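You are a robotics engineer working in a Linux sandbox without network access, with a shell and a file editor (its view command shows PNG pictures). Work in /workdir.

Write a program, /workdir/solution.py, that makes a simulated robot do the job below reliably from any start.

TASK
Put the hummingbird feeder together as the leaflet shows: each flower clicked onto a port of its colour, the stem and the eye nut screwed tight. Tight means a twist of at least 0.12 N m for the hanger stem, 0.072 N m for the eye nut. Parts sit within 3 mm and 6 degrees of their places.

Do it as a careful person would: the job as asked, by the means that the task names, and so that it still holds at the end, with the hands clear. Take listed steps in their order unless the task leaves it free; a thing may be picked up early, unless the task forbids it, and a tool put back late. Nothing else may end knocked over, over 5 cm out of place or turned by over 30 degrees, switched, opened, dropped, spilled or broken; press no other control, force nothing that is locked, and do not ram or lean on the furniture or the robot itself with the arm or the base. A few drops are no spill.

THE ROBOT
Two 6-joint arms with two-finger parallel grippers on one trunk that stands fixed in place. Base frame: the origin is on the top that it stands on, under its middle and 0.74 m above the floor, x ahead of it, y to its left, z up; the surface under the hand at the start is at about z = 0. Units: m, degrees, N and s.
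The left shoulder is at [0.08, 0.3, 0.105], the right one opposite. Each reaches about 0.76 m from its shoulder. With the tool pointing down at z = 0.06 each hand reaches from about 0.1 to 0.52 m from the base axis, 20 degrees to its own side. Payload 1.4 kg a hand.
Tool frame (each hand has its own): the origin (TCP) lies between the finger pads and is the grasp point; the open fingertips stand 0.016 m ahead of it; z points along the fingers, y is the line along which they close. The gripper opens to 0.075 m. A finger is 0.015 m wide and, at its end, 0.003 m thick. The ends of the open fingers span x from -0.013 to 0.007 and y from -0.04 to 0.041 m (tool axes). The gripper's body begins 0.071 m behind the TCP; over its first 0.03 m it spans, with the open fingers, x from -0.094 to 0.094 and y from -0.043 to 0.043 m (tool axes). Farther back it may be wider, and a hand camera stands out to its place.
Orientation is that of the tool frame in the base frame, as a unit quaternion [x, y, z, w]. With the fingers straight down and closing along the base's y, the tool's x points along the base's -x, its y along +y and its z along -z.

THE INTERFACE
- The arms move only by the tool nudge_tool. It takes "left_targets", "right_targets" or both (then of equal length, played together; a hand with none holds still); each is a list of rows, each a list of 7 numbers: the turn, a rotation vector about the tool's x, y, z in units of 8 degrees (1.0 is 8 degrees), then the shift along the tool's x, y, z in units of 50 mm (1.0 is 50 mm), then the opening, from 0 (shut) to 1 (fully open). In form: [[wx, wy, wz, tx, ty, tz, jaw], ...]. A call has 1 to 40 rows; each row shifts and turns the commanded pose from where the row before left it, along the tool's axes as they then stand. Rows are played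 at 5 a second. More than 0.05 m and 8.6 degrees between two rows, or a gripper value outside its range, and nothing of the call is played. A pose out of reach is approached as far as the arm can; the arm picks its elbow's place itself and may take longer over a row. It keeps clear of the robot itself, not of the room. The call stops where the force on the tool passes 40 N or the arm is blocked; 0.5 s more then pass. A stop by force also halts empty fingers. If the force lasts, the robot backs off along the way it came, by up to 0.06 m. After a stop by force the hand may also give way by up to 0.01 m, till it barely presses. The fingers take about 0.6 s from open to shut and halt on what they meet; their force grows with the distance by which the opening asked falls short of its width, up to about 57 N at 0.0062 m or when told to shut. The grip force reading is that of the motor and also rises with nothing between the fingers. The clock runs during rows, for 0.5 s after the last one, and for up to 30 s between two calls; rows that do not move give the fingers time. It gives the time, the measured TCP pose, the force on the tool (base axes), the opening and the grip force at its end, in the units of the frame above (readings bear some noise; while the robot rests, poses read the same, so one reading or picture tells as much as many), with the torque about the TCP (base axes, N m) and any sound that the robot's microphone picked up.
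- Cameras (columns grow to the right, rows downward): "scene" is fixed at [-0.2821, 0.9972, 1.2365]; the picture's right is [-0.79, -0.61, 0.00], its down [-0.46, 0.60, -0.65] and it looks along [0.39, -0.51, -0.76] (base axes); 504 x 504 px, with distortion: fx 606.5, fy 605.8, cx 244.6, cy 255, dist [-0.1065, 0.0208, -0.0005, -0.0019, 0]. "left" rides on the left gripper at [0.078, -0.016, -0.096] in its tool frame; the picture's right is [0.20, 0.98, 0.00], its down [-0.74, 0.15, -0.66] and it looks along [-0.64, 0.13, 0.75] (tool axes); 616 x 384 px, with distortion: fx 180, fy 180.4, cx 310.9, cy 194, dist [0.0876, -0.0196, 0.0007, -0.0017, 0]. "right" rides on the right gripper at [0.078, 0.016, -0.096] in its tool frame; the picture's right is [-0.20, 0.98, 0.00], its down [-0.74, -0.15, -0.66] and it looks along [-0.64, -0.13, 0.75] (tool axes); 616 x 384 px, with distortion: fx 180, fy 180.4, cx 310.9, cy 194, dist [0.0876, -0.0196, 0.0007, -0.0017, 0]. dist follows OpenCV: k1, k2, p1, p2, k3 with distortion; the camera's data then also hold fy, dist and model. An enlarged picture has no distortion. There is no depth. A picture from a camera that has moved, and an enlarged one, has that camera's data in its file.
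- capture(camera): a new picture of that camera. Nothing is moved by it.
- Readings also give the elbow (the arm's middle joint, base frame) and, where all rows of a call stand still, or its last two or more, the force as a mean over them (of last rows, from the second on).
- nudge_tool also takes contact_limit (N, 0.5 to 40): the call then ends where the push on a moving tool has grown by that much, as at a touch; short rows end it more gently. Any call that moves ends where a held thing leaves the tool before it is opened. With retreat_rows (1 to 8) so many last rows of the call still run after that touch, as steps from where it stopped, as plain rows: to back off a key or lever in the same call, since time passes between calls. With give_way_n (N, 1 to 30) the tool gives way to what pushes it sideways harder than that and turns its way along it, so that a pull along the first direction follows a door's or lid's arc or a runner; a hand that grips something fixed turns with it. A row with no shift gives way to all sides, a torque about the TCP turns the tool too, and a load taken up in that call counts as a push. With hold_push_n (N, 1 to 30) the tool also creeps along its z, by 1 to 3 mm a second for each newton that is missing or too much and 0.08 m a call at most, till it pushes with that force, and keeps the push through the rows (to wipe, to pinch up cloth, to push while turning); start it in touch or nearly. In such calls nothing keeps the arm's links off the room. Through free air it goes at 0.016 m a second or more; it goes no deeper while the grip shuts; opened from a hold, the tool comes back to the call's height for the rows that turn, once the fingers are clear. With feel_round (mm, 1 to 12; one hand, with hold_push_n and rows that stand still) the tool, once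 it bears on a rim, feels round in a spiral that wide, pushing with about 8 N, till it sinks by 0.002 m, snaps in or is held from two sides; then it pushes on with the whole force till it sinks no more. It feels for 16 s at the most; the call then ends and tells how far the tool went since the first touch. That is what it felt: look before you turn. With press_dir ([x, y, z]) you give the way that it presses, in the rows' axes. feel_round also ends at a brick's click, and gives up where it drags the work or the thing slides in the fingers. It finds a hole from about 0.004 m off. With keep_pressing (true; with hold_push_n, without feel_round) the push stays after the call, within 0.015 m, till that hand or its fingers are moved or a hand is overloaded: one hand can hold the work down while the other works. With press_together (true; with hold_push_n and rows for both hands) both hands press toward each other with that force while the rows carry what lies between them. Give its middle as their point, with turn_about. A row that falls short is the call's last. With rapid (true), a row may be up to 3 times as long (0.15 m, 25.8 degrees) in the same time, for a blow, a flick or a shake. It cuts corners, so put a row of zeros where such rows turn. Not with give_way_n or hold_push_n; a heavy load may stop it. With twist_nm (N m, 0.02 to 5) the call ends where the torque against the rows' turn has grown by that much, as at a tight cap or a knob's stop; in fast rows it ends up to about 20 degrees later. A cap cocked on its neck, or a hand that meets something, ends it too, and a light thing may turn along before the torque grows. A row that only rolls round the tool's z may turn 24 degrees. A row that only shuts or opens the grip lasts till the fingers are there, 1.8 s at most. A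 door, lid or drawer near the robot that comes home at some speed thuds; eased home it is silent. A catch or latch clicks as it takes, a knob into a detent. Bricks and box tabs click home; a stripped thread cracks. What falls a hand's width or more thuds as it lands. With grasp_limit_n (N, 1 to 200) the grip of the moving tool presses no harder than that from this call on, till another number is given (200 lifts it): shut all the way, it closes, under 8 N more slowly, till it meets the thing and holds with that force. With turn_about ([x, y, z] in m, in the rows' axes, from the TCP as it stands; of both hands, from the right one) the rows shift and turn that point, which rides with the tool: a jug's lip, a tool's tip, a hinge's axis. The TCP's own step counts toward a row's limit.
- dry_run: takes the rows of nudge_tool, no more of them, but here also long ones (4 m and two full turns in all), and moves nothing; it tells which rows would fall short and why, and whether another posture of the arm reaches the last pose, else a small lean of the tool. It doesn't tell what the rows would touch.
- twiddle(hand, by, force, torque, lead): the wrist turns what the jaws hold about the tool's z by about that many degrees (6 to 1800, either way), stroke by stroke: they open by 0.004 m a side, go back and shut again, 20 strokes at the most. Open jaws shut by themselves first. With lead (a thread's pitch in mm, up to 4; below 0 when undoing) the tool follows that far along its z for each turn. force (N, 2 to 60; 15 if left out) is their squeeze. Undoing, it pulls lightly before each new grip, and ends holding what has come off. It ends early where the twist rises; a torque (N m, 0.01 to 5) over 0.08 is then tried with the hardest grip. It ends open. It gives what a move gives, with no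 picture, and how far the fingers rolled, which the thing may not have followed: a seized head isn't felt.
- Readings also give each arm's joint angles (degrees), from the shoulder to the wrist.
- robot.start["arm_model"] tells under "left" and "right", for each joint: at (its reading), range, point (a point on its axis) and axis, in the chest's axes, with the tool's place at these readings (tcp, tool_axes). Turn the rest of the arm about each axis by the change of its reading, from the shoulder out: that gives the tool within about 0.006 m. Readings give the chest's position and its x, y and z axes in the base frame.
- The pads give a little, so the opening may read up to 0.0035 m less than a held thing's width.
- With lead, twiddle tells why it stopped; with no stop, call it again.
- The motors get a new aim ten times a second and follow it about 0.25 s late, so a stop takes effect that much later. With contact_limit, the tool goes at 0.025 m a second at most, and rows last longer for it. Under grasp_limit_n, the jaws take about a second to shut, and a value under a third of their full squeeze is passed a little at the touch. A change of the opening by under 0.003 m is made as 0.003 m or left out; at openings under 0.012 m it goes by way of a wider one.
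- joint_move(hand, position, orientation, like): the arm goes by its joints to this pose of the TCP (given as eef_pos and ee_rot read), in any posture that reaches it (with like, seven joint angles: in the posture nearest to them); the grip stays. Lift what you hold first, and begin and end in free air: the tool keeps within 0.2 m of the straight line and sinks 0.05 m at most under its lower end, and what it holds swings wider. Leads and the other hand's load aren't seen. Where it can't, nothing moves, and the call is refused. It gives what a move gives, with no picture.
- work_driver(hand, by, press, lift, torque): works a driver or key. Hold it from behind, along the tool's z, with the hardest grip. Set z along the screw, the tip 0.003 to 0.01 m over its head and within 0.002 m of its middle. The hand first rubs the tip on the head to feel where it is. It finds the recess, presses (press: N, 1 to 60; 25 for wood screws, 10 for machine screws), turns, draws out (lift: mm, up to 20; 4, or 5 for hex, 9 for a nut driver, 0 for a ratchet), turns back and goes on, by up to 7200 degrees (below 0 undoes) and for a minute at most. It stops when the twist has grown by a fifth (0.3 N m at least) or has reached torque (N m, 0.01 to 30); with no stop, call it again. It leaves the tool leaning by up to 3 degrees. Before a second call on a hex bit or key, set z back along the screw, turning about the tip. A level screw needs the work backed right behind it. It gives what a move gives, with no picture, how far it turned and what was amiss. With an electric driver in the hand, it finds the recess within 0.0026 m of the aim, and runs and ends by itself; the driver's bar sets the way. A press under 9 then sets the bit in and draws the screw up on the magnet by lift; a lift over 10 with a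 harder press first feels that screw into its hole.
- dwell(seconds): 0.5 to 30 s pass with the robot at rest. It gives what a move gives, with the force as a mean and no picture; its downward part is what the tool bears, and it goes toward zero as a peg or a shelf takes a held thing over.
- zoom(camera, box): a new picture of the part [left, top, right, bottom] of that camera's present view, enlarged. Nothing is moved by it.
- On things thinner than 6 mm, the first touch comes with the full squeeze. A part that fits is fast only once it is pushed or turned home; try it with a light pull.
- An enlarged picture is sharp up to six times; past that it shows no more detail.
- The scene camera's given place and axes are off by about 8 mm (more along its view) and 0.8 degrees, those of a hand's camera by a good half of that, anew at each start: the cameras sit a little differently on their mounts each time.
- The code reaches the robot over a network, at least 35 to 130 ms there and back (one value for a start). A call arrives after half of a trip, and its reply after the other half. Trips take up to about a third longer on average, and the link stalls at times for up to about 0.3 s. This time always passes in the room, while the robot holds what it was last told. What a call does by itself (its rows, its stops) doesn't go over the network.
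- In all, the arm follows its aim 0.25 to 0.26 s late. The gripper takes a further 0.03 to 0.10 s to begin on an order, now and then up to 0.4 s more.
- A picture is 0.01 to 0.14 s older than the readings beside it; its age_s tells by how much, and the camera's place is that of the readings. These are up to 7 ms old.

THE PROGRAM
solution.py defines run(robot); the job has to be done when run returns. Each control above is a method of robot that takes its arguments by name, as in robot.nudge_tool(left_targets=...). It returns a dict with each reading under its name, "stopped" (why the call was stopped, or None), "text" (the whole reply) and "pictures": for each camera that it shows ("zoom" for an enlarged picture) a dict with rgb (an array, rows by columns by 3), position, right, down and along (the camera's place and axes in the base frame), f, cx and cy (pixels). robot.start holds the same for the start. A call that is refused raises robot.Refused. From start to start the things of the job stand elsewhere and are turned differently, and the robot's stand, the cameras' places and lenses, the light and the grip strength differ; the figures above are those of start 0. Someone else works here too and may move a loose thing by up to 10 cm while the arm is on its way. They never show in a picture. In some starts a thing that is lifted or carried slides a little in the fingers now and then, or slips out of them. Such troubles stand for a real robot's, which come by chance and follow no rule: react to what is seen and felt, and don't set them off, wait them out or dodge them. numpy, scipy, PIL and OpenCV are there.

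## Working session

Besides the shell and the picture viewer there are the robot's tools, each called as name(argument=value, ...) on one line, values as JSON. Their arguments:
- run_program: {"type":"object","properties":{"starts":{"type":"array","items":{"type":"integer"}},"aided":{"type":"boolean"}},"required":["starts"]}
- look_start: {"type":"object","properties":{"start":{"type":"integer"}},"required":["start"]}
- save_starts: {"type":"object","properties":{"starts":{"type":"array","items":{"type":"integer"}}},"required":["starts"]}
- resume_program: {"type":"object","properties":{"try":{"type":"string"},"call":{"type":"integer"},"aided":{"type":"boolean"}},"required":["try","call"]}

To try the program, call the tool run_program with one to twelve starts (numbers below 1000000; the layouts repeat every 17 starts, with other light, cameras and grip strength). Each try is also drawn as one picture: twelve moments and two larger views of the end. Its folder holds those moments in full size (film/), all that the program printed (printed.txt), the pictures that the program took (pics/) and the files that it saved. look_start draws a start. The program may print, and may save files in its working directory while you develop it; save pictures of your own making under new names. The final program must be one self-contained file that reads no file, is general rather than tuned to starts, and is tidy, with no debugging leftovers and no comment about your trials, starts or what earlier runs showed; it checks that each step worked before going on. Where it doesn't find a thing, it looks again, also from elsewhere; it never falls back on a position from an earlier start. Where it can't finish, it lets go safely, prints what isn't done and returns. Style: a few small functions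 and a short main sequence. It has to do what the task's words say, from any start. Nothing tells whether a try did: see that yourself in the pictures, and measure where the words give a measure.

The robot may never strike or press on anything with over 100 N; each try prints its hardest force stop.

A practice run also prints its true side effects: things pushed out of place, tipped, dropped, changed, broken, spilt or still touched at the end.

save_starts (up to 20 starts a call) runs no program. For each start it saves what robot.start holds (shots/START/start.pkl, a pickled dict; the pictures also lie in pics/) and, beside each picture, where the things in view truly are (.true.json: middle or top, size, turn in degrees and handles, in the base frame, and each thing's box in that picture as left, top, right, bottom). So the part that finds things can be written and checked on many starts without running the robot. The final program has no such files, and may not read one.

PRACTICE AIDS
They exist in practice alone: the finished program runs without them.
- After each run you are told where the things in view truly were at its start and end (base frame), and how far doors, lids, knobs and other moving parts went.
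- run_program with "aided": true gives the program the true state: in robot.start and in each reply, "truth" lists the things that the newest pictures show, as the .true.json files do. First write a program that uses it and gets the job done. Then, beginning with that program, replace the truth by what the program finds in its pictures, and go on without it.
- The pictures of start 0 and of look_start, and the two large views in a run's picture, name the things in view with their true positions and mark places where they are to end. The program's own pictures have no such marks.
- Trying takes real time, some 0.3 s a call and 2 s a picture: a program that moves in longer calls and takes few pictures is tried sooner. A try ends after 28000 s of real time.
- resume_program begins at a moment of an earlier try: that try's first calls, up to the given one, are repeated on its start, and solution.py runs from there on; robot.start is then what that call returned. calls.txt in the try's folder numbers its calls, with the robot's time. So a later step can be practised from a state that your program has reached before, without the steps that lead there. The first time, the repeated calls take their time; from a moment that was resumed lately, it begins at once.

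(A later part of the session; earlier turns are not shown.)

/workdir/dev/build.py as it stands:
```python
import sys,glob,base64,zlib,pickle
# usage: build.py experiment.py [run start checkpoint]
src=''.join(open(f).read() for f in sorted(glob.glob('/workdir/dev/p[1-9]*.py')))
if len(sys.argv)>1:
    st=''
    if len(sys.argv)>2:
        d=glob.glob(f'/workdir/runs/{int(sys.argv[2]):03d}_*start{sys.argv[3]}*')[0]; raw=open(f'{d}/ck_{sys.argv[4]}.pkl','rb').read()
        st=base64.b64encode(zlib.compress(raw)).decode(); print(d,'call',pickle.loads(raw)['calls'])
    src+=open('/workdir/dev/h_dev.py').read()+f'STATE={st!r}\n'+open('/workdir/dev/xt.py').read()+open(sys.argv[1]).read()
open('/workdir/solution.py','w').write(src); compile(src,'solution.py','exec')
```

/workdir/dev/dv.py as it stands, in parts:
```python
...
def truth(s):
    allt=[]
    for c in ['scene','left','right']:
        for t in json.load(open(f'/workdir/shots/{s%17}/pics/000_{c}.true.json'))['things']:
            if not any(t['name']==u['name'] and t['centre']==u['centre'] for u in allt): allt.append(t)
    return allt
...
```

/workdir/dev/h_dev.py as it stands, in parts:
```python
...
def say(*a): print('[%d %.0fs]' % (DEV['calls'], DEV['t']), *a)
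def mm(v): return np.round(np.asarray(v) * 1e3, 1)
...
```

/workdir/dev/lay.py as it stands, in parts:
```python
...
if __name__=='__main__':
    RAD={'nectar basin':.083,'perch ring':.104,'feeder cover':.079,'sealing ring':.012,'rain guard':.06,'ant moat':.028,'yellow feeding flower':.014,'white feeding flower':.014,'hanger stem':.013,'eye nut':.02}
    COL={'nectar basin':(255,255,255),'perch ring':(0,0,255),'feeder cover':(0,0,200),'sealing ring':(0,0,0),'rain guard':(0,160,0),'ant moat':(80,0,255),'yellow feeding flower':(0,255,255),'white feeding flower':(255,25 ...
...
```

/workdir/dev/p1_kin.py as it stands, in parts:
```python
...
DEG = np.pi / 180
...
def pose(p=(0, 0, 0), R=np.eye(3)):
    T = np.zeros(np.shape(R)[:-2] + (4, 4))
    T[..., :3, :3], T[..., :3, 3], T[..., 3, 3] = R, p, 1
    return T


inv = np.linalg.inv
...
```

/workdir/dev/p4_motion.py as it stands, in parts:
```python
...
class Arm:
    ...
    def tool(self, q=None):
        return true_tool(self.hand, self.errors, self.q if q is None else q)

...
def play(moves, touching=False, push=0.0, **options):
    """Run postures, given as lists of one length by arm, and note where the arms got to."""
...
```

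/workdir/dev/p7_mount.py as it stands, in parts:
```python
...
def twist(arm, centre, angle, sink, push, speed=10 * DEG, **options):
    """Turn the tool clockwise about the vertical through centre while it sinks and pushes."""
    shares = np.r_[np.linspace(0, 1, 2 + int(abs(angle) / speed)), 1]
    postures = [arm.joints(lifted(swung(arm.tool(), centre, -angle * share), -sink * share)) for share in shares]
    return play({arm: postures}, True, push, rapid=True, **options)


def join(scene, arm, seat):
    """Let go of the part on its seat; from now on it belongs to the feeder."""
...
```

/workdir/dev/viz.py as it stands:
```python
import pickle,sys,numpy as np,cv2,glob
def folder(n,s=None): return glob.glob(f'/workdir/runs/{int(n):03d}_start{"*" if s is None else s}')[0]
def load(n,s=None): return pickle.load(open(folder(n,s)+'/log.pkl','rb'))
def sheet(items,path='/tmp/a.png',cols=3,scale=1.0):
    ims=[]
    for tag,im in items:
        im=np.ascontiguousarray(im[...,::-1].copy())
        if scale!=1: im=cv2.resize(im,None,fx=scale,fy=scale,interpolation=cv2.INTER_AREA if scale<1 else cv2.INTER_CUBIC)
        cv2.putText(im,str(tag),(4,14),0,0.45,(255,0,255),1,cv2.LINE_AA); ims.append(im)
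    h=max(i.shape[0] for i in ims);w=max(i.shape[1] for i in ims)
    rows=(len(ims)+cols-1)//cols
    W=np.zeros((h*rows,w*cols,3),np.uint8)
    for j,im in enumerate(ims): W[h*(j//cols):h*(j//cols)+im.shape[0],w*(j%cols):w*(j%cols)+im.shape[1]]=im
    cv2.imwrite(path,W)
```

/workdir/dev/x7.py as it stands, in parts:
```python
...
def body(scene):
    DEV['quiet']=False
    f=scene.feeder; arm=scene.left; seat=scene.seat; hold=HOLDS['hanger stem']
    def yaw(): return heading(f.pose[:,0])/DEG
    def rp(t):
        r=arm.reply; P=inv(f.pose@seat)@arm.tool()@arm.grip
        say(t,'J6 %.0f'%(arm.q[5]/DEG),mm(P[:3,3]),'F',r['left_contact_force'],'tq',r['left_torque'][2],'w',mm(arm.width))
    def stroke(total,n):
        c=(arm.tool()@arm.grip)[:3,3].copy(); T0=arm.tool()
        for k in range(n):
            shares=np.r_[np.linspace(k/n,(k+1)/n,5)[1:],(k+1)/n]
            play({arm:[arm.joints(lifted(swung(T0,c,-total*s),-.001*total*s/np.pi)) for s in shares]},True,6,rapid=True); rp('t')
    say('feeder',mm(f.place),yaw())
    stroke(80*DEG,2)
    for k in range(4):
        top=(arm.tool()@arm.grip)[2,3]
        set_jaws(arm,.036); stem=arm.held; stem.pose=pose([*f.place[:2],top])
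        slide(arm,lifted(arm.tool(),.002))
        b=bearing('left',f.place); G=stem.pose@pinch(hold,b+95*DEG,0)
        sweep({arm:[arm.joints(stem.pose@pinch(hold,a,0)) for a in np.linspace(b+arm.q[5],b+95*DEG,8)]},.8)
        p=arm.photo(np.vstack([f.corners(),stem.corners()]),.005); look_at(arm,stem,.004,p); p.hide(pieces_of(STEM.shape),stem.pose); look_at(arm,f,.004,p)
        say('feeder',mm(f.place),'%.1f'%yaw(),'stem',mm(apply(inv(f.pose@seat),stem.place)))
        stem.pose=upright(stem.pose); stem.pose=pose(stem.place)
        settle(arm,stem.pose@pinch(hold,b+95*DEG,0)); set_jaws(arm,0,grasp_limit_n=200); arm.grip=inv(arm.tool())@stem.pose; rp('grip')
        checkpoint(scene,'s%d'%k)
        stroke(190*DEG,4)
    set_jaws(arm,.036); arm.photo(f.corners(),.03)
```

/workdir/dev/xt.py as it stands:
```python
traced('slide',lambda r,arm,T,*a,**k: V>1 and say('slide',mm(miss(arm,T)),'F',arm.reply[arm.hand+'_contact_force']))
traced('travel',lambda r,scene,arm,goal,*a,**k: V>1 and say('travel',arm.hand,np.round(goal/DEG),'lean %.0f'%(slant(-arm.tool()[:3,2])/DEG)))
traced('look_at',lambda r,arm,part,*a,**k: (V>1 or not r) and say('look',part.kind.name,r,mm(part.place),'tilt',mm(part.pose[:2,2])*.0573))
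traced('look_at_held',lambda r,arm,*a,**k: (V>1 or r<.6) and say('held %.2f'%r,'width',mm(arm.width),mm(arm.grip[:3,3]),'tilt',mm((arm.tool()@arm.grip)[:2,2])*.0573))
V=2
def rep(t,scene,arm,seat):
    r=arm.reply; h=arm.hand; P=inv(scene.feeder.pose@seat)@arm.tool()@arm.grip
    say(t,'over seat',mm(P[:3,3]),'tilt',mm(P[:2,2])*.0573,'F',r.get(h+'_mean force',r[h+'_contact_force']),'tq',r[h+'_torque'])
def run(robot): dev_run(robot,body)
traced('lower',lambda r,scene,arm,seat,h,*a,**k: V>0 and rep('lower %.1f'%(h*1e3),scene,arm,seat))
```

```bash
cd /workdir/dev; cat > t17.py <<'EOF'
from dv import *
S={'nectar basin':'B','perch ring':'R','feeder cover':'C','sealing ring':'s','rain guard':'G','ant moat':'M','yellow feeding flower':'y','white feeding flower':'w','hanger stem':'T','eye nut':'N'}
for s in range(17):
    T=[t for t in truth(s) if t['name'] in S]; T.sort(key=lambda t:'BRCywsTGMN'.index(S[t['name']]))
    print('%2d'%s,np.round(T[0]['centre'][:2],2),' '.join('%s%2.0f/%2.0f'%(S[t['name']],*(100*np.hypot(t['centre'][0]-.06,t['centre'][1]-y) for y in(.3,-.3))) for t in T))
EOF
python3 t17.py; python3 lay.py
```

```text
 0 [0.29 0.19] B25/54 R30/82 C44/31 y63/57 y59/28 y63/41 w42/18 w18/46 w20/40 s18/77 T43/99 G44/57 M50/47 N57/110
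 1 [ 0.26 -0.18] B52/23 R27/44 C78/18 y90/37 y81/29 y101/54 w99/45 w101/49 w64/ 8 s25/69 T28/63 G79/40 M98/39 N44/49
 2 [0.27 0.04] B34/40 R24/62 C53/25 y81/39 y63/15 y69/18 w57/10 w76/48 w36/24 s15/73 T27/76 G63/53 M69/35 N25/80
 3 [ 0.36 -0.16] B55/34 R27/44 C74/21 y89/30 y87/40 y95/57 w101/44 w99/52 w95/37 s42/59 T38/64 G80/53 M87/47 N29/69
 4 [ 0.28 -0.22] B57/23 R38/39 C77/23 y95/45 y101/45 y94/38 w89/29 w74/14 w104/53 s36/25 T18/53 G78/41 M88/41 N19/41
 5 [0.26 0.26] B20/60 R24/83 C27/38 y62/25 y42/20 w51/23 w43/30 w62/37 s45/105 T38/91 G48/67 M49/50 N54/108
 6 [ 0.24 -0.11] B45/26 R29/51 C67/17 y82/26 y92/35 y75/54 w78/32 w82/39 w54/43 T28/68 G68/36 M91/52 N16/44
 7 [ 0.18 -0.11] B43/22 R26/53 C66/21 y84/24 y83/27 y85/35 w70/11 w73/51 w84/38 s12/52 T19/67 G66/39 M85/50 N20/42
 8 [0.32 0.22] B28/58 R24/81 C36/31 y69/51 y60/55 w44/48 w13/48 w55/48 T44/95 G58/65 M66/28 N48/102
 9 [ 0.3  -0.19] B55/27 R34/38 C74/25 y77/18 y97/46 y88/34 w95/40 w91/31 w92/32 s13/55 T43/68 G79/47 M93/47 N22/63
10 [0.26 0.2 ] B22/54 R33/80 C33/31 y57/13 y61/40 y64/28 w45/17 w49/24 w54/22 s16/76 T50/98 G44/56 M59/51 N36/92
11 [ 0.27 -0.09] B44/30 R25/54 C67/24 y87/31 y91/47 w79/26 w91/33 w75/15 s33/77 T24/71 G68/44 M85/51 N44/62
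12 [ 0.26 -0.  ] B36/36 R26/60 C54/22 y71/15 y70/40 y82/51 w66/13 w87/49 w71/33 s28/80 T23/76 G59/43 M73/23 N26/84
13 [ 0.3  -0.19] B55/27 R35/47 C76/29 y93/34 y96/39 y73/14 w95/45 w75/18 w73/48 s25/35 T31/62 G93/54 M89/35 N21/59
14 [0.24 0.28] B18/60 R30/83 C32/37 y54/12 w43/20 w41/48 w23/39 s52/109 T43/100 G49/63 M56/20 N35/95
15 [ 0.23 -0.02] B37/32 R27/57 C58/18 y68/34 y84/37 y73/23 w78/33 w45/15 w72/12 s30/77 T29/73 G59/36 M76/21 N11/56
16 [ 0.3  -0.23] B58/24 R31/38 C77/26 y74/16 y92/39 y94/34 w101/41 w96/47 s26/57 T40/60 G82/44 M81/22 N12/50
```

View /tmp/a.png

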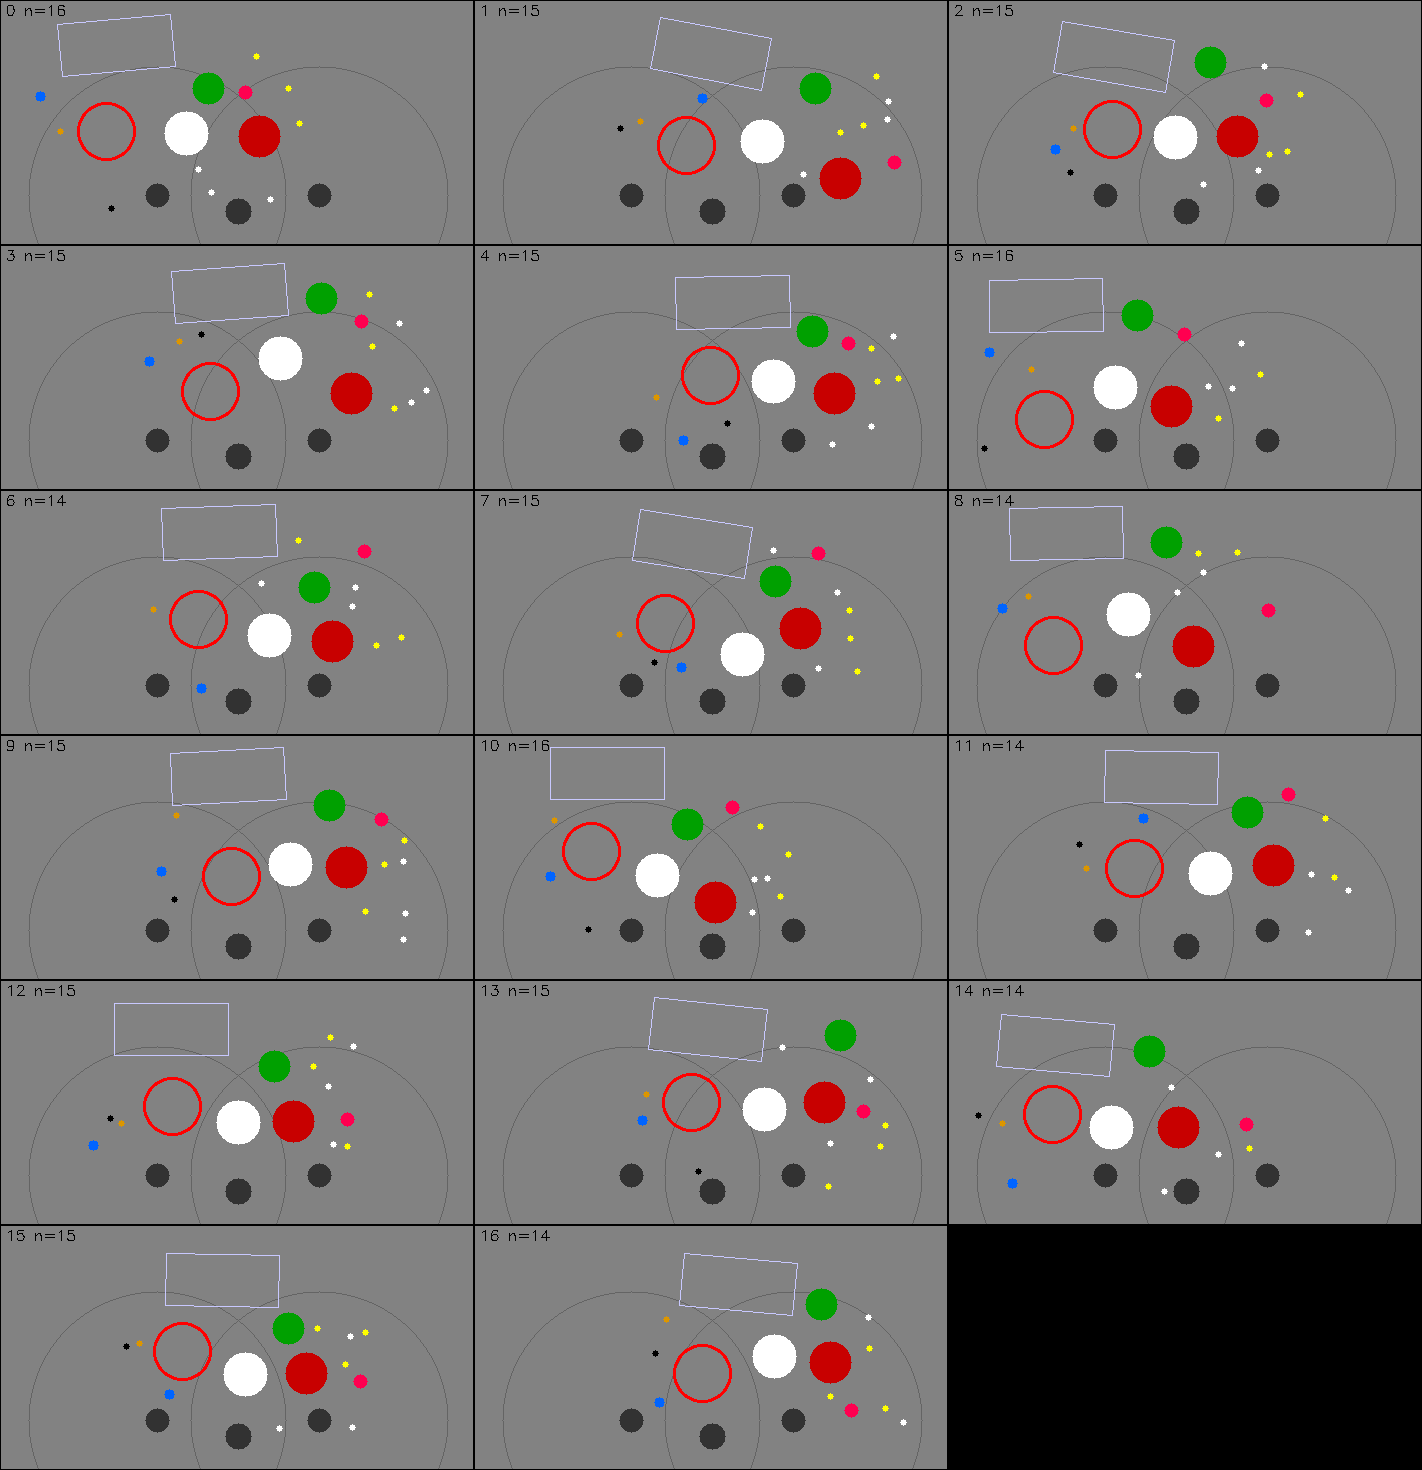

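```bash
cd /workdir/dev; sed -i 's/b+95\*DEG,0)/b+75*DEG,12*DEG)/g; s/pinch(hold,a,0)/pinch(hold,a,12*DEG)/; s/b+arm.q\[5\],b+95\*DEG/b+arm.q[5],b+75*DEG/; s/stroke(190\*DEG,4)/stroke(150*DEG,3)/; s/range(4):/range(7):/; s/stroke(80\*DEG,2)/stroke(65*DEG,1)/' x7.py; python3 build.py x7.py 16 12 stem_in
```

```text
/workdir/runs/016_start12 call 150
```

resume_program(try="016_start12", call=150)

```text
start 12: the program ran to its end; ended at 318 s after 78 calls; force stops 0; side effects: none; picture: runs/018_start12/film.png
truly, at the start (base frame, m): nectar basin middle [0.255, -0.001, 0.042], turned -175.0 degrees; perch ring middle [0.317, 0.245, 0.006], turned 171.0 degrees; feeder cover middle [0.259, -0.203, 0.011], turned -173.0 degrees; sealing ring middle [0.272, 0.476, 0.004], turned -14.0 degrees; rain guard middle [0.462, -0.134, 0.014], turned -155.0 degrees; ant moat middle [0.266, -0.405, 0.013], turned -117.0 degrees; yellow feeding flower middle [0.166, -0.403, 0.006], turned 158.0 degrees; white feeding flower middle [0.176, -0.351, 0.006], turned 109.0 degrees; yellow feeding flower middle [0.463, -0.277, 0.006], turned 107.0 degrees; white feeding flower middle [0.536, -0.425, 0.006], turned 153.0 degrees; yellow feeding flower middle [0.571, -0.339, 0.006], turned -66.0 degrees; white feeding flower middle [0.388, -0.333, 0.006], turned -42.0 degrees; hanger stem middle [0.254, 0.432, 0.061], turned -83.0 degrees; eye nut middle [0.172, 0.537, 0.013], turned -134.0 degrees; leaflet middle [0.599, 0.249, 0.133], turned -90.0 degrees
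truly, at the end (base frame, m): nectar basin middle [0.256, 0.001, 0.042], turned -178.0 degrees; perch ring middle [0.256, 0.003, 0.036], turned 167.0 degrees; feeder cover middle [0.256, 0.001, 0.053], turned -173.0 degrees; sealing ring middle [0.256, 0.002, 0.068], turned 149.0 degrees; rain guard middle [0.462, -0.134, 0.014], turned -155.0 degrees; ant moat middle [0.266, -0.405, 0.013], turned -117.0 degrees; yellow feeding flower middle [0.166, -0.403, 0.006], turned 158.0 degrees; white feeding flower middle [0.176, -0.351, 0.006], turned 109.0 degrees; yellow feeding flower middle [0.463, -0.277, 0.006], turned 107.0 degrees; white feeding flower middle [0.536, -0.425, 0.006], turned 153.0 degrees; yellow feeding flower middle [0.571, -0.339, 0.006], turned -66.0 degrees; white feeding flower middle [0.388, -0.333, 0.006], turned -42.0 degrees; hanger stem middle [0.256, 0.001, 0.133], turned 141.0 degrees; eye nut middle [0.172, 0.537, 0.013], turned -134.0 degrees; leaflet middle [0.599, 0.249, 0.133], turned -90.0 degrees
, 1.7] tq 0.04 w 20.7
[159 217s] CHECKPOINT s0
[160 219s] t J6 23 [ 2.2 -0.4  2.3] F [2.5, -3.7, 7.1] tq 0.03 w 20.7
[161 220s] t J6 -25 [ 2.5 -1.6  1.6] F [-4.2, 3.2, 2.5] tq 0.08 w 20.7
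[162 222s] t J6 -74 [ 1.6 -2.5  1.4] F [-3.7, 3.9, 1.6] tq 0.06 w 20.7
[166 229s] feeder [253.8   3.6   1.2] 100.7 stem [-2.1  1.2  1.3]
[170 234s] grip J6 71 [-2.1  1.2  1.3] F [2.5, -3.0, 0.3] tq 0.02 w 20.7
[170 234s] CHECKPOINT s1
[171 235s] t J6 23 [1.1 4.  0.5] F [2.5, -4.1, 6.0] tq 0.06 w 20.7
[172 237s] t J6 -25 [ 4.1  1.5 -0. ] F [-2.4, 3.1, 2.0] tq 0.09 w 20.7
[173 238s] t J6 -75 [ 5.5 -2.7 -0.2] F [-1.9, 1.8, 2.2] tq 0.07 w 20.7
[177 245s] feeder [253.9   4.9   1.1] 98.4 stem [-2.2  1.1  1.1]
[181 250s] grip J6 72 [-2.2  1.1  1.1] F [0.2, -1.4, -0.6] tq 0.07 w 20.7
[181 250s] CHECKPOINT s2
[182 252s] t J6 23 [2.3 2.8 0.3] F [1.9, -3.7, 4.5] tq 0.05 w 20.7
[183 253s] t J6 -25 [ 4.7  1.3 -0.5] F [-3.2, 2.7, 3.6] tq 0.07 w 20.7
[184 255s] t J6 -75 [ 4.6 -3.  -0.7] F [-2.5, 2.7, 3.7] tq 0.09 w 20.7
[188 262s] feeder [252.9   5.    1.3] 98.1 stem [-2.3  1.3  0.3]
[190 264s] grip J6 72 [-2.3  1.3  0.3] F [-4.0, 2.9, 0.7] tq -0.06 w 20.7
[190 264s] CHECKPOINT s3
[191 265s] t J6 24 [ 1.   1.5 -0.3] F [1.2, -4.2, 6.7] tq 0.1 w 20.7
[192 267s] t J6 -24 [ 2.9  1.5 -0.1] F [0.7, 0.3, 3.0] tq 0.08 w 20.7
[193 269s] t J6 -73 [ 3.5 -0.7 -0.7] F [-1.9, 1.0, 4.9] tq 0.04 w 20.7
[197 276s] feeder [253.4   5.1   1.2] 98.3 stem [-1.3  0.8  1.2]
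[201 280s] grip J6 72 [-1.3  0.8  1.2] F [-0.5, 0.6, 0.1] tq 0.03 w 20.7
[201 280s] CHECKPOINT s4
[202 282s] t J6 23 [1.6 3.  0.4] F [1.6, -3.2, 5.6] tq 0.07 w 20.7
[203 283s] t J6 -24 [ 4.4  1.5 -0.3] F [-0.9, 0.6, 6.8] tq 0.11 w 20.7
[204 285s] t J6 -75 [ 5.5 -1.5 -0.6] F [-2.8, 1.1, 3.1] tq 0.05 w 20.7
[208 292s] feeder [253.5   5.4   1.3] 98.0 stem [-1.1  0.5  1.4]
[212 296s] grip J6 72 [-1.1  0.5  1.4] F [2.0, -4.4, 0.7] tq 0.03 w 20.7
[212 296s] CHECKPOINT s5
[213 298s] t J6 24 [1.7 2.1 0.5] F [2.3, -3.5, 5.3] tq 0.06 w 20.7
[214 299s] t J6 -24 [ 4.1  0.9 -0.1] F [-3.4, 3.3, 1.9] tq 0.09 w 20.7
[215 301s] t J6 -74 [ 5.3 -1.7 -0.2] F [-0.9, 2.2, 3.6] tq 0.03 w 20.7
[219 307s] feeder [253.8   5.8   1.2] 98.0 stem [-1.8  1.3 -0.1]
[223 312s] grip J6 72 [-1.8  1.3 -0.1] F [-2.3, 4.9, -0.3] tq -0.03 w 20.7
[223 312s] CHECKPOINT s6
[224 313s] t J6 23 [ 2.5  4.2 -0.6] F [3.4, -5.3, 7.0] tq 0.06 w 20.7
[225 315s] t J6 -24 [ 5.5  2.4 -0.8] F [2.7, -3.9, 7.6] tq 0.05 w 20.7
[226 317s] t J6 -74 [ 5.9 -1.3 -1.3] F [-1.9, 2.9, 3.2] tq 0.07 w 20.7
```

```bash
cd /workdir/dev; grep -n '~' ../runs/018_start12/printed.txt | head; sed -i 's/stroke(65\*DEG,1)/stroke(150*DEG,3)/; s/range(7):/range(5):/' x7.py; python3 build.py x7.py 18 12 s6
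```

```text
/workdir/runs/018_start12 call 223
```

resume_program(try="018_start12", call=223)

```text
start 12: the program ran to its end; ended at 395 s after 56 calls; force stops 0; side effects: none; picture: runs/019_start12/film.png
truly, at the start (base frame, m): nectar basin middle [0.255, -0.001, 0.042], turned -175.0 degrees; perch ring middle [0.317, 0.245, 0.006], turned 171.0 degrees; feeder cover middle [0.259, -0.203, 0.011], turned -173.0 degrees; sealing ring middle [0.272, 0.476, 0.004], turned -14.0 degrees; rain guard middle [0.462, -0.134, 0.014], turned -155.0 degrees; ant moat middle [0.266, -0.405, 0.013], turned -117.0 degrees; yellow feeding flower middle [0.166, -0.403, 0.006], turned 158.0 degrees; white feeding flower middle [0.176, -0.351, 0.006], turned 109.0 degrees; yellow feeding flower middle [0.463, -0.277, 0.006], turned 107.0 degrees; white feeding flower middle [0.536, -0.425, 0.006], turned 153.0 degrees; yellow feeding flower middle [0.571, -0.339, 0.006], turned -66.0 degrees; white feeding flower middle [0.388, -0.333, 0.006], turned -42.0 degrees; hanger stem middle [0.254, 0.432, 0.061], turned -83.0 degrees; eye nut middle [0.172, 0.537, 0.013], turned -134.0 degrees; leaflet middle [0.599, 0.249, 0.133], turned -90.0 degrees
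truly, at the end (base frame, m): nectar basin middle [0.269, 0.015, 0.042], turned -168.0 degrees; perch ring middle [0.269, 0.014, 0.036], turned -179.0 degrees; feeder cover middle [0.269, 0.015, 0.053], turned -163.0 degrees; sealing ring middle [0.269, 0.015, 0.068], turned 159.0 degrees; rain guard middle [0.462, -0.134, 0.014], turned -155.0 degrees; ant moat middle [0.266, -0.405, 0.013], turned -117.0 degrees; yellow feeding flower middle [0.166, -0.403, 0.006], turned 158.0 degrees; white feeding flower middle [0.176, -0.351, 0.006], turned 109.0 degrees; yellow feeding flower middle [0.463, -0.277, 0.006], turned 107.0 degrees; white feeding flower middle [0.536, -0.425, 0.006], turned 153.0 degrees; yellow feeding flower middle [0.571, -0.339, 0.006], turned -66.0 degrees; white feeding flower middle [0.388, -0.333, 0.006], turned -42.0 degrees; hanger stem middle [0.269, 0.015, 0.132], turned 154.0 degrees; eye nut middle [0.172, 0.537, 0.013], turned -134.0 degrees; leaflet middle [0.599, 0.249, 0.133], turned -90.0 degrees
[223 0s] feeder [253.8   5.8   1.2] 98.02825297014014
[224 313s] t J6 23 [ 2.3  4.1 -0.4] F [3.0, -4.6, 7.0] tq 0.08 w 20.7
[225 315s] t J6 -24 [ 5.6  2.5 -0.8] F [2.6, -4.7, 6.5] tq 0.06 w 20.7
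[226 317s] t J6 -74 [ 6.3 -1.6 -1.2] F [-2.0, 1.1, 3.5] tq 0.07 w 20.7
[230 324s] feeder [253.7   5.8   1.2] 97.9 stem [-1.6  1.5 -0.4]
[232 326s] grip J6 72 [-1.6  1.5 -0.4] F [2.6, -4.4, 1.3] tq -0.05 w 20.7
[232 326s] CHECKPOINT s0
[233 327s] t J6 24 [ 1.7  1.7 -1.2] F [1.5, -1.4, 3.1] tq 0.07 w 20.7
[234 329s] t J6 -24 [ 3.8  1.4 -1.2] F [-0.7, 1.9, -0.1] tq 0.09 w 20.7
[235 331s] t J6 -73 [ 4.8 -0.6 -1.9] F [-1.5, 2.6, 3.6] tq 0.05 w 20.7
[239 337s] feeder [254.    5.7   1. ] 98.0 stem [-1.6  1.5 -0.9]
[243 342s] grip J6 72 [-1.6  1.5 -0.9] F [-0.2, 0.3, 1.9] tq 0.0 w 20.7
[243 342s] CHECKPOINT s1
[244 343s] t J6 23 [ 2.9  1.9 -1.4] F [1.1, -3.8, 6.6] tq 0.09 w 20.7
[245 345s] t J6 -24 [ 4.7 -0.3 -1.8] F [-2.2, 2.8, 3.8] tq 0.09 w 20.7
[246 346s] t J6 -74 [ 4.7 -2.7 -1.9] F [-1.3, 1.5, 3.3] tq 0.07 w 20.7
[250 354s] feeder [253.9   6.2   0.9] 97.9 stem [-0.8  1.  -0.1]
[252 356s] grip J6 72 [-0.8  1.  -0.1] F [-2.8, 3.3, -0.2] tq -0.03 w 20.7
[252 356s] CHECKPOINT s2
[253 358s] t J6 26 [ 3.1  0.3 -0.7] F [2.0, -0.9, 3.5] tq 0.36 w 20.7
[254 359s] t J6 -22 [-1.4 -2.3 -1.3] F [1.5, -3.1, 6.2] tq 0.52 w 20.7
[255 361s] t J6 -72 [-2.8  0.6 -2. ] F [-3.1, 3.8, 2.7] tq 0.46 w 20.7
[259 368s] look basin False [253.9   6.2   0.9] tilt [-0.  -0.1]
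[259 368s] feeder [253.9   6.2   0.9] 97.9 stem [-5.8  3.1 -0.7]
[263 372s] grip J6 71 [-5.8  3.1 -0.7] F [-3.3, 3.1, -0.3] tq -0.01 w 20.7
[263 372s] CHECKPOINT s3
[264 374s] t J6 25 [-4.1  4.3 -1.2] F [2.4, -4.9, 7.2] tq 0.48 w 20.7
[265 376s] t J6 -24 [-4.9  1.7 -1. ] F [0.4, 0.4, 1.6] tq 0.34 w 20.7
[266 377s] t J6 -73 [-6.   2.7 -1.5] F [-2.2, 2.2, 3.5] tq 0.46 w 20.7
[270 384s] look basin False [253.9   6.2   0.9] tilt [-0.  -0.1]
[270 384s] feeder [253.9   6.2   0.9] 97.9 stem [-11.6   5.5  -1.3]
[274 389s] grip J6 70 [-11.6   5.5  -1.3] F [3.2, -6.3, 2.6] tq 0.01 w 20.7
[274 389s] CHECKPOINT s4
[275 391s] t J6 24 [-14.7   2.2  -2.3] F [3.0, -3.1, 7.5] tq 0.45 w 20.7
[276 392s] t J6 -24 [-13.6   4.7  -2.7] F [-2.5, 2.5, 4.7] tq 0.48 w 20.7
[277 394s] t J6 -73 [-13.4   5.9  -2.9] F [-2.6, 2.1, 3.0] tq 0.5 w 20.7
```

```bash
cd /workdir/dev; cat x2.py x3.py x4.py; tail -22 ../runs/009_start12/printed.txt | cut -c1-200; tail -16 ../runs/013_start12/printed.txt | cut -c1-200
```

```text
def raw(arm,aim,n=1,**o):
    step=inv(forward(arm.hand,arm.aim))@forward(arm.hand,aim); arm.aim=aim
    rows=[np.r_[turn_vector(step[:3,:3])/(8*DEG),step[:3,3]/.05,arm.opening/.075].tolist()]+[[0]*6+[arm.opening/.075]]*(n-1)
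    r=arm.robot.nudge_tool(**{arm.hand+'_targets':rows},**o); arm.read(r); return r
def st(arm,t=''):
    r=arm.reply; say(t,mm(arm.tool()[:3,3]),'aim-q',np.round((arm.aim-arm.q)/DEG,2).tolist(),'F',r.get('left_mean force',r['left_contact_force']),r['left_torque'])
def body(scene):
    a=scene.left; a.opening=0
    T=pose([.30,.30,.06],tool_axes(0,0))
    travel(scene,a,a.joints(T))
    for sgn,n,d in((1,10,.1),(-1,8,.25),(-1,8,.1),(1,8,.25),(1,8,.1)):
        for k in range(n):
            raw(a,a.aim+sgn*d*DEG*np.array([.5,1,-1,1,.7,.8]))
    slide(a,T); slide(a,pose([.30,.30,.022],tool_axes(0,0))); st(a)
    for k in range(10):
        raw(a,inverse('left',lifted(forward('left',a.aim),-.003)),3); st(a,'press')
    slide(a,T); slide(a,pose([.30,.30,.03],tool_axes(0,0))); st(a)
    r=play({a:[a.joints(pose([.30,.30,z],tool_axes(0,0))) for z in np.arange(.028,-.01,-.002)]},contact_limit=6); st(a,'contact')
    raw(a,a.aim,3); st(a,'still')
    raw(a,a.aim,10,hold_push_n=20); st(a,'push')
    raw(a,a.aim,3); st(a,'still')
    raw(a,a.aim,3,hold_push_n=20,feel_round=3); st(a,'feel')
    raw(a,a.aim,3); st(a,'still')
    slide(a,T); st(a); slide(a,T); st(a)
def run(robot): dev_run(robot,body)
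def body(scene):
    DEV['quiet']=False
    basin,ring,cover=scene.of(BASIN)[0],scene.of(RING)[0],scene.of(COVER)[0]
    seats=turned(lifted(basin.pose,.040),10)
    arm=pick(scene,cover,seats,.06); checkpoint(scene,'cover_held')
    cost,seat=best_seat(scene,arm,cover,arm.grip,seats,.06)
    over=lifted(seat,.056)@inv(arm.grip)
    aside=pose(over[:3,1]*(1,1,0)*.11*np.sign(over[:3,1]@(cover.place-basin.place)))@over
    travel(scene,arm,arm.joints(aside),.6)
    p=arm.photo(); look_at_held(arm,p)
    T,C,sc=fit(p,BASIN.shape,basin.pose,(.01,.01,.003,.01,.01,.5),.008,silhouette(p,COVER.shape[0][1],arm.tool()@arm.grip)[2])
    say('basin %.2f'%sc,mm(T[:3,3]),mm(np.sqrt(np.diag(C))[:3])); basin.pose=pose(T[:3,3])
    seat=nearest_turn(lifted(basin.pose,.040),arm.tool()@arm.grip,0)
    settle(arm,lifted(seat,.052)@inv(arm.grip),.0006,4); look_at_held(arm,arm.photo()); scene.seat=seat
    checkpoint(scene,'cover_over')
    for h in (.047,.038):
        slide(arm,lifted(seat,h)@inv(arm.grip),.1,h<.045)
    look_at_held(arm,arm.photo())
    arm.robot.nudge_tool(**{arm.hand+'_targets':[[0]*7]*2},hold_push_n=8,feel_round=4,press_dir=(-arm.tool()[2,:3]).tolist()); 
    arm.read(DEV['log'][-1]['r']); say('cover-seat',show(pose_error(arm.tool()@arm.grip,seat)),arm.reply[arm.hand+'_contact_force'])
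    look_at_held(arm,arm.photo())
def body(scene):
    sweep({arm: [arm.joints(pose(lifted(arm.tool(), 0.055)[:3, 3], tool_axes(0, 9 * DEG))), look_out(0)] for arm in scene.arms})
    sweep({arm:[look_out(100*SIDE[arm.hand])] for arm in scene.arms})
    for q2,q3,lean in((-35,25,5),(-15,10,5),(0,0,8),(15,-12,15),(30,-30,25),(45,-55,35),(20,-15,40)):
        q=np.array([0,q2,q3,-lean-q2-q3,0,0])*DEG
        G={a:q+np.array([100*SIDE[a.hand],0,0,0,0,0])*DEG for a in scene.arms}
        sweep({a:[G[a]] for a in scene.arms},.7)
        d=np.array([2,2,-2,2,2,2])*DEG
        for s in (1,-1,1,-1): sweep({a:[G[a]+s*d] for a in scene.arms},.2)
[40 67s] slide err [-2.7  2.1  0.6] [0.6 0.4 0.3] F [-5.6, 0.2, 1.2]
[41 68s] slide err [-2.4  2.2  0.5] [ 0.4  0.3 -0.3] F [-4.0, -0.4, 0.5]
[43 71s] slide err [-0.9 -0.6 -4.2] [-0.   0.6  0. ] F [0.8, 0.3, -2.6]
[44 71s] held 0.87 width 4.8 [   0.7 -100.7   15.1] axis [0.5 0.2]
[44 71s] CHECKPOINT ring_held
[45 76s] travel left [-39.9  26.1 -15.1  -9.5  -0.8   2.9] err [-0.5  2.3 -3.8] [ 1.2  0.3 -0.1]
[46 76s] held 0.80 width 4.8 [   0.9 -100.7   15.3] axis [ 0.4 -1.2]
[46 76s] basin 0.94 [252.    5.1   1.3] ring-seat [-2.  -0.8 63.3] [1.2 0.4 0. ]
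[47 78s] slide err [-0.1  0.1 -0.9] [ 0.5 -0.  -0.4] F [3.4, -3.7, 0.6]
[48 78s] held 0.77 width 4.8 [   1.  -100.6   15.2] axis [-0.1 -0.7]
[48 78s] basin 0.94 [252.4   3.6   1.6] ring-seat [-1.   2.2 28. ] [ 0.7 -0.1 -0. ]
[49 79s] slide err [1.1 1.3 0.7] [ 0.3 -0.3 -0.3] F [-0.4, -0.7, 0.9]
[50 79s] held 0.76 width 4.8 [   0.9 -100.6   15.4] axis [-0.4 -0.3]
[50 79s] basin 0.87 [252.1   3.5   0.8] ring-seat [ 1.1  1.8 16.6] [ 0.3 -0.4 -0. ]
[51 81s] slide err [1.6 1.2 0.3] [ 0.3 -0.5 -0. ] F [-0.8, 0.7, 1.6]
[51 81s] CHECKPOINT ring_over
[52 83s] slide err [0.3 0.8 2.6] [ 0.  -0.2 -0.1] F [2.1, -2.2, 5.4]
[53 83s] held 0.63 width 4.8 [   0.9 -100.6   15. ] axis [-0.2  0. ]
[53 83s] ring-seat [0.3 0.9 0.7] [-0.  -0.2  0.5]
[55 87s] slide err [-0.8 -0.2 -3.2] [ 0.1  0.4 -0.1] F [0.5, 0.2, -2.2]
[56 87s] look perch ring True [250.8   4.4  32.4]
[56 87s] CHECKPOINT ring_done
[73 109s] slide err [-0.1  0.2  0.9] [ 0.1 -0.   0.1] F [0.0, 0.1, 0.7]
[74 111s] slide err [0.9 0.3 3. ] [0.2 0.  0.2] F [-1.3, 1.2, 2.3]
[76 114s] slide err [ 0.9 -3.   1.1] [-0.9 -0.6 -0.1] F [-0.3, 0.3, -1.9]
[77 114s] look cover True [253.3   0.9  43.4]
[77 114s] CHECKPOINT cover_done
Traceback (most recent call last):
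  File "solution.py", line 983, in dev_run
    body(scene)
    ~~~~^^^^^^^
  File "solution.py", line 1012, in body
    arm=pick(scene,fl,seats,.035); checkpoint(scene,'fl_held')
  File "solution.py", line 916, in pick
    raise Failed("no way to take the " + part.kind.name)
<run_path>.Failed: no way to take the yellow flower
```

View /workdir/runs/019_start12/film.png

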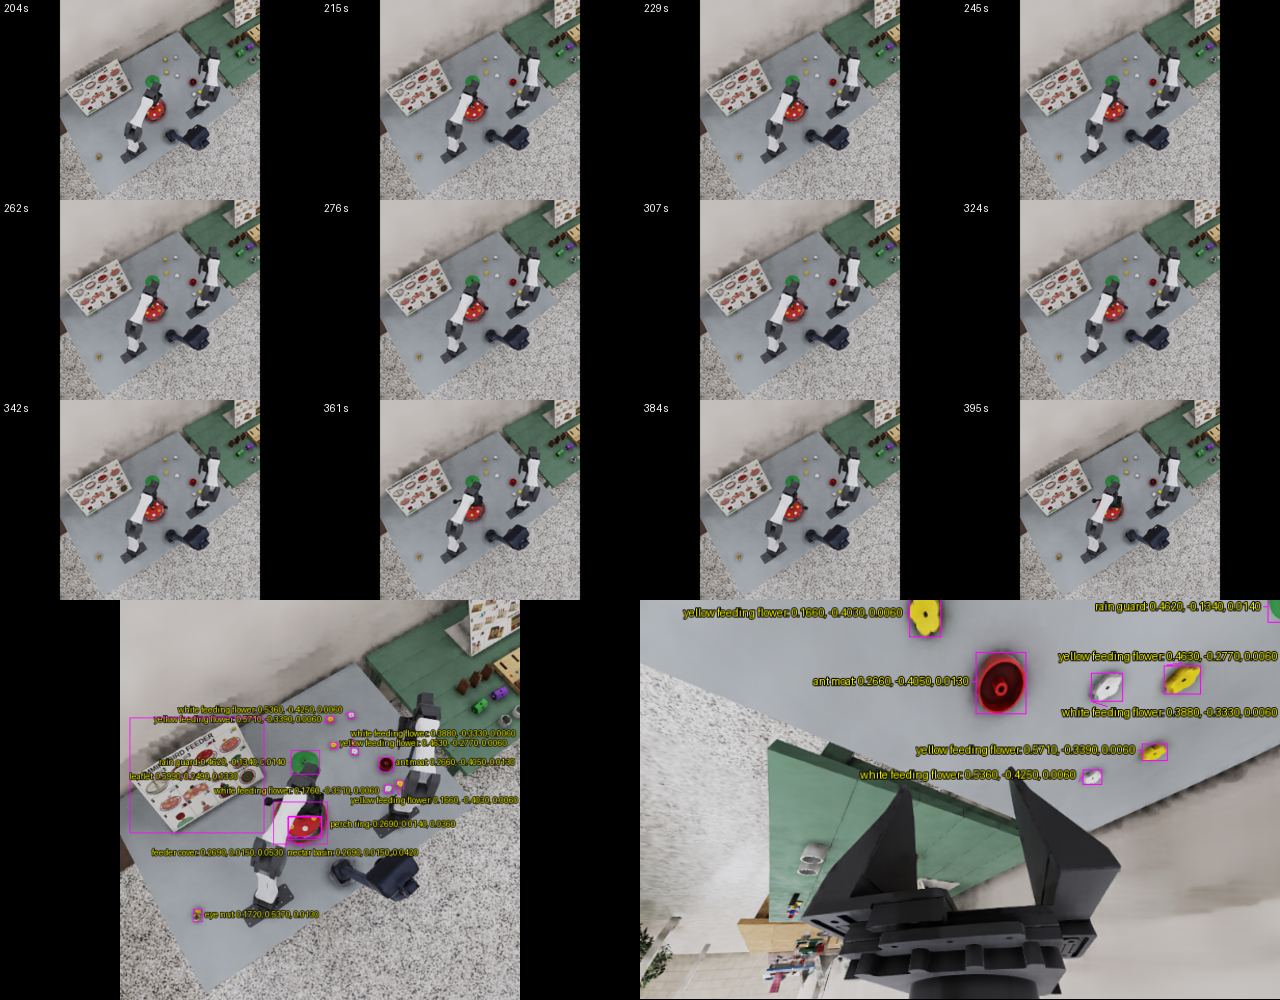

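```bash
cd /workdir/dev; cat > x8.py <<'EOF'
V=1
def body(scene):
    f=scene.feeder; arm=scene.left; seat=scene.seat
    def rp(t):
        r=arm.reply; P=inv(f.pose@seat)@arm.tool()@arm.grip
        say(t,'J6 %.1f'%(arm.q[5]/DEG),mm(P[:3,3]),'F',r['left_contact_force'],'tq',r['left_torque'][2],repr(r['stopped']))
    c=lambda:(arm.tool()@arm.grip)[:3,3]
    twist(arm,c(),150*DEG,0,6,twist_nm=.2); rp('stop')
    twist(arm,c(),100*DEG,0,6,twist_nm=.2); rp('again')
    twist(arm,c(),5*DEG,0,6); rp('5deg')
    play({arm:[arm.q]*4},True,np.linspace(6,25,4)); rp('push')
    for k in range(6):
        twist(arm,c(),4*DEG,0,25); rp('hard')
EOF
python3 build.py x8.py 19 12 s2
```

```text
/workdir/runs/019_start12 call 252
```

resume_program(try="019_start12", call=252)

```text
start 12: the program ran to its end; ended at 372 s after 10 calls; force stops 1, the hardest at 41 N; side effects: hfeed stem is still touched; picture: runs/020_start12/film.png
truly, at the start (base frame, m): nectar basin middle [0.255, -0.001, 0.042], turned -175.0 degrees; perch ring middle [0.317, 0.245, 0.006], turned 171.0 degrees; feeder cover middle [0.259, -0.203, 0.011], turned -173.0 degrees; sealing ring middle [0.272, 0.476, 0.004], turned -14.0 degrees; rain guard middle [0.462, -0.134, 0.014], turned -155.0 degrees; ant moat middle [0.266, -0.405, 0.013], turned -117.0 degrees; yellow feeding flower middle [0.166, -0.403, 0.006], turned 158.0 degrees; white feeding flower middle [0.176, -0.351, 0.006], turned 109.0 degrees; yellow feeding flower middle [0.463, -0.277, 0.006], turned 107.0 degrees; white feeding flower middle [0.536, -0.425, 0.006], turned 153.0 degrees; yellow feeding flower middle [0.571, -0.339, 0.006], turned -66.0 degrees; white feeding flower middle [0.388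, -0.333, 0.006], turned -42.0 degrees; hanger stem middle [0.254, 0.432, 0.061], turned -83.0 degrees; eye nut middle [0.172, 0.537, 0.013], turned -134.0 degrees; leaflet middle [0.599, 0.249, 0.133], turned -90.0 degrees
truly, at the end (base frame, m): nectar basin middle [0.26, 0.006, 0.042], turned 97.0 degrees; perch ring middle [0.26, 0.007, 0.036], turned 84.0 degrees; feeder cover middle [0.261, 0.006, 0.053], turned 102.0 degrees; sealing ring middle [0.261, 0.006, 0.068], turned 64.0 degrees; rain guard middle [0.462, -0.134, 0.014], turned -155.0 degrees; ant moat middle [0.266, -0.405, 0.013], turned -117.0 degrees; yellow feeding flower middle [0.166, -0.403, 0.006], turned 158.0 degrees; white feeding flower middle [0.176, -0.351, 0.006], turned 109.0 degrees; yellow feeding flower middle [0.463, -0.277, 0.006], turned 107.0 degrees; white feeding flower middle [0.536, -0.425, 0.006], turned 153.0 degrees; yellow feeding flower middle [0.571, -0.339, 0.006], turned -66.0 degrees; white feeding flower middle [0.388, -0.333, 0.006], turned -42.0 degrees; hanger stem middle [0.26, 0.006, 0.132], turned 60.0 degrees; eye nut middle [0.172, 0.537, 0.013], turned -134.0 degrees; leaflet middle [0.599, 0.249, 0.133], turned -90.0 degrees
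[253 361s] stop J6 -72.2 [-2.7 -0.  -1.9] F [-2.3, 3.6, 2.1] tq 0.48 None
[254 362s]   ~ nudge_tool None left hand out of reach, approached as far as the arm can: row 4 (row 4: joint 4 at its end (1 is at the shoulder); short by 0.002 m and 6.0 degrees)
[254 362s] again J6 -91.0 [-3.7  0.4 -2.3] F [-1.6, 1.8, 3.8] tq 0.46 None
[255 364s] 5deg J6 -95.9 [-3.   0.3 -2.7] F [-1.7, 2.5, 7.7] tq 0.52 None
[256 365s] push J6 -97.0 [-4.5 -2.3 -7.2] F [-1.4, 1.7, 25.4] tq 0.33 None
[257 366s] hard J6 -99.1 [-4.3 -3.  -9.5] F [-0.7, 2.2, 24.6] tq 0.34 None
[258 367s] hard J6 -101.7 [ -5.9  -3.  -10.2] F [-0.7, 3.0, 24.6] tq 0.3 None
[259 368s] hard J6 -104.4 [ -7.2  -2.  -10.4] F [-0.8, 3.2, 25.6] tq 0.24 None
[260 370s] hard J6 -107.1 [-8.1  0.4 -7.5] F [1.7, 0.6, 26.6] tq 0.3 None
[261 370s]   ~ nudge_tool None left hand out of reach, approached as far as the arm can: row 1 (row 1: joint 4 at its end (1 is at the shoulder); short by 0.004 m and 1.0 degrees)
[261 370s] hard J6 -107.3 [-8.3  0.5 -7.5] F [1.5, 1.2, 25.3] tq 0.25 None
[262 372s]   ~ nudge_tool stopped in row 3 (left hand): the force on the tool passed its limit at 41 N (the readings are from after the stop); the commanded pose is now the measured one stops so far: 1, the hardest at 41 N | stopped in row 3 (left hand): the force on the tool passed its limit at 41 N (the readings are from after the stop); the commanded pose is now the measured one
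[262 372s] hard J6 -108.5 [-8.6  2.7 -7.5] F [2.1, -4.6, 8.7] tq 0.05 'stopped in row 3 (left hand): the force on the tool passed its limit at 41 N (the readings are from after the stop); the commanded pose is now the measured one'
```

```bash
cd /workdir/dev; grep -v slide ../runs/014_start12/printed.txt | cut -c1-170 | tail -22; cat t8.py; cat viz.py
```

```text
[105 145s]   ~ nudge_tool None heard: snap
[105 145s] 26 fl-seat [-0.1 -1.9 -0.5] [ 0.1 -0.  -0.4] [0.46, 1.66, 23.41]
[106 146s] 32 fl-seat [-1.5 -1.5 -2.2] [-1.5  1.  -0. ] [-0.75, -1.19, 28.12]
[107 146s] held 0.84 width 26.0 [ 0.6 -0.9 19.1] axis [-4.1 -2.8]
Traceback (most recent call last):
  File "solution.py", line 987, in dev_run
    body(scene)
    ~~~~^^^^^^^
  File "solution.py", line 1026, in body
  File "solution.py", line 565, in play
    reply = robot.nudge_tool(**{arm.hand + "_targets": arm.rows(postures, push) for arm, postures in moves.items()}, **options)
  File "solution.py", line 950, in call
    DEV['calls'] += 1; r = f(**k); DEV['t'] = r.get('time_s', DEV['t'])
                           ~^^^^^
Refused: row 1 steps farther than a row can; nothing moved

from t2 import *
import dv
class Fake:
    def __init__(s,L): s.start=L[0]['r']
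for s in map(int,sys.argv[2:]):
    tr=truth(s); t0=time.time(); L=load(sys.argv[1],s); scene=Scene(Fake(L))
    def sweep(*a,**k): pass
    def look_round(scene,az,pictures,tips):
        if pictures: raise Failed('again')
        for e in L:
            if 'pic' in e and abs(e['q'][0])<80*DEG:
                arm=scene.left if e['hand']=='left' else scene.right; arm.read(e['r']); p=Picture(e['pic'],arm.camera(),arm.hand,arm.q)
                (tips[arm.hand] if e['tag']=='tips' else pictures).append(p)
    dv.sweep,dv.look_round=sweep,look_round
    try: survey(scene)
    except Failed as e: print('FAILED',e)
    D=[]
    for p in scene.parts:
        c=apply(p.pose,[.0065,0,0]) if p.kind is NUT else p.place
        cand=[t for t in tr if NAME.get(t['name']) is p.kind]
        t=min(cand,key=lambda t:apart(t['centre'],c)) if cand else None
        D.append((c[:2]-t['centre'][:2])*1e3 if t else [np.nan]*2)
        if t and p.kind.period in(60,120,360): print(p.kind.name,'yaw',round(wrapped(heading(p.pose[:,0])/DEG-t['yaw'],p.kind.period)),end='; ')
    D=np.array(D); m=np.nanmedian(D,0); t=[t for t in tr if t['name']=='leaflet'][0]
    print('\n',s,'t %.0f'%(time.time()-t0),len(D),'mean',m,' '.join('%s:%.0f'%(p.kind.name[:4],np.linalg.norm(d-m)) for p,d in zip(scene.parts,D)),'leaf',(apply(scene.leaflet,[.0965,0,0])[:2]-t['centre'][:2])*1e3-m,round(heading(scene.leaflet[:,0])/DEG-t['yaw']-90))
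import pickle,sys,numpy as np,cv2,glob
def folder(n,s=None): return glob.glob(f'/workdir/runs/{int(n):03d}_start{"*" if s is None else s}')[0]
def load(n,s=None): return pickle.load(open(folder(n,s)+'/log.pkl','rb'))
def sheet(items,path='/tmp/a.png',cols=3,scale=1.0):
    ims=[]
    for tag,im in items:
        im=np.ascontiguousarray(im[...,::-1].copy())
        if scale!=1: im=cv2.resize(im,None,fx=scale,fy=scale,interpolation=cv2.INTER_AREA if scale<1 else cv2.INTER_CUBIC)
        cv2.putText(im,str(tag),(4,14),0,0.45,(255,0,255),1,cv2.LINE_AA); ims.append(im)
    h=max(i.shape[0] for i in ims);w=max(i.shape[1] for i in ims)
    rows=(len(ims)+cols-1)//cols
    W=np.zeros((h*rows,w*cols,3),np.uint8)
    for j,im in enumerate(ims): W[h*(j//cols):h*(j//cols)+im.shape[0],w*(j%cols):w*(j%cols)+im.shape[1]]=im
    cv2.imwrite(path,W)
```

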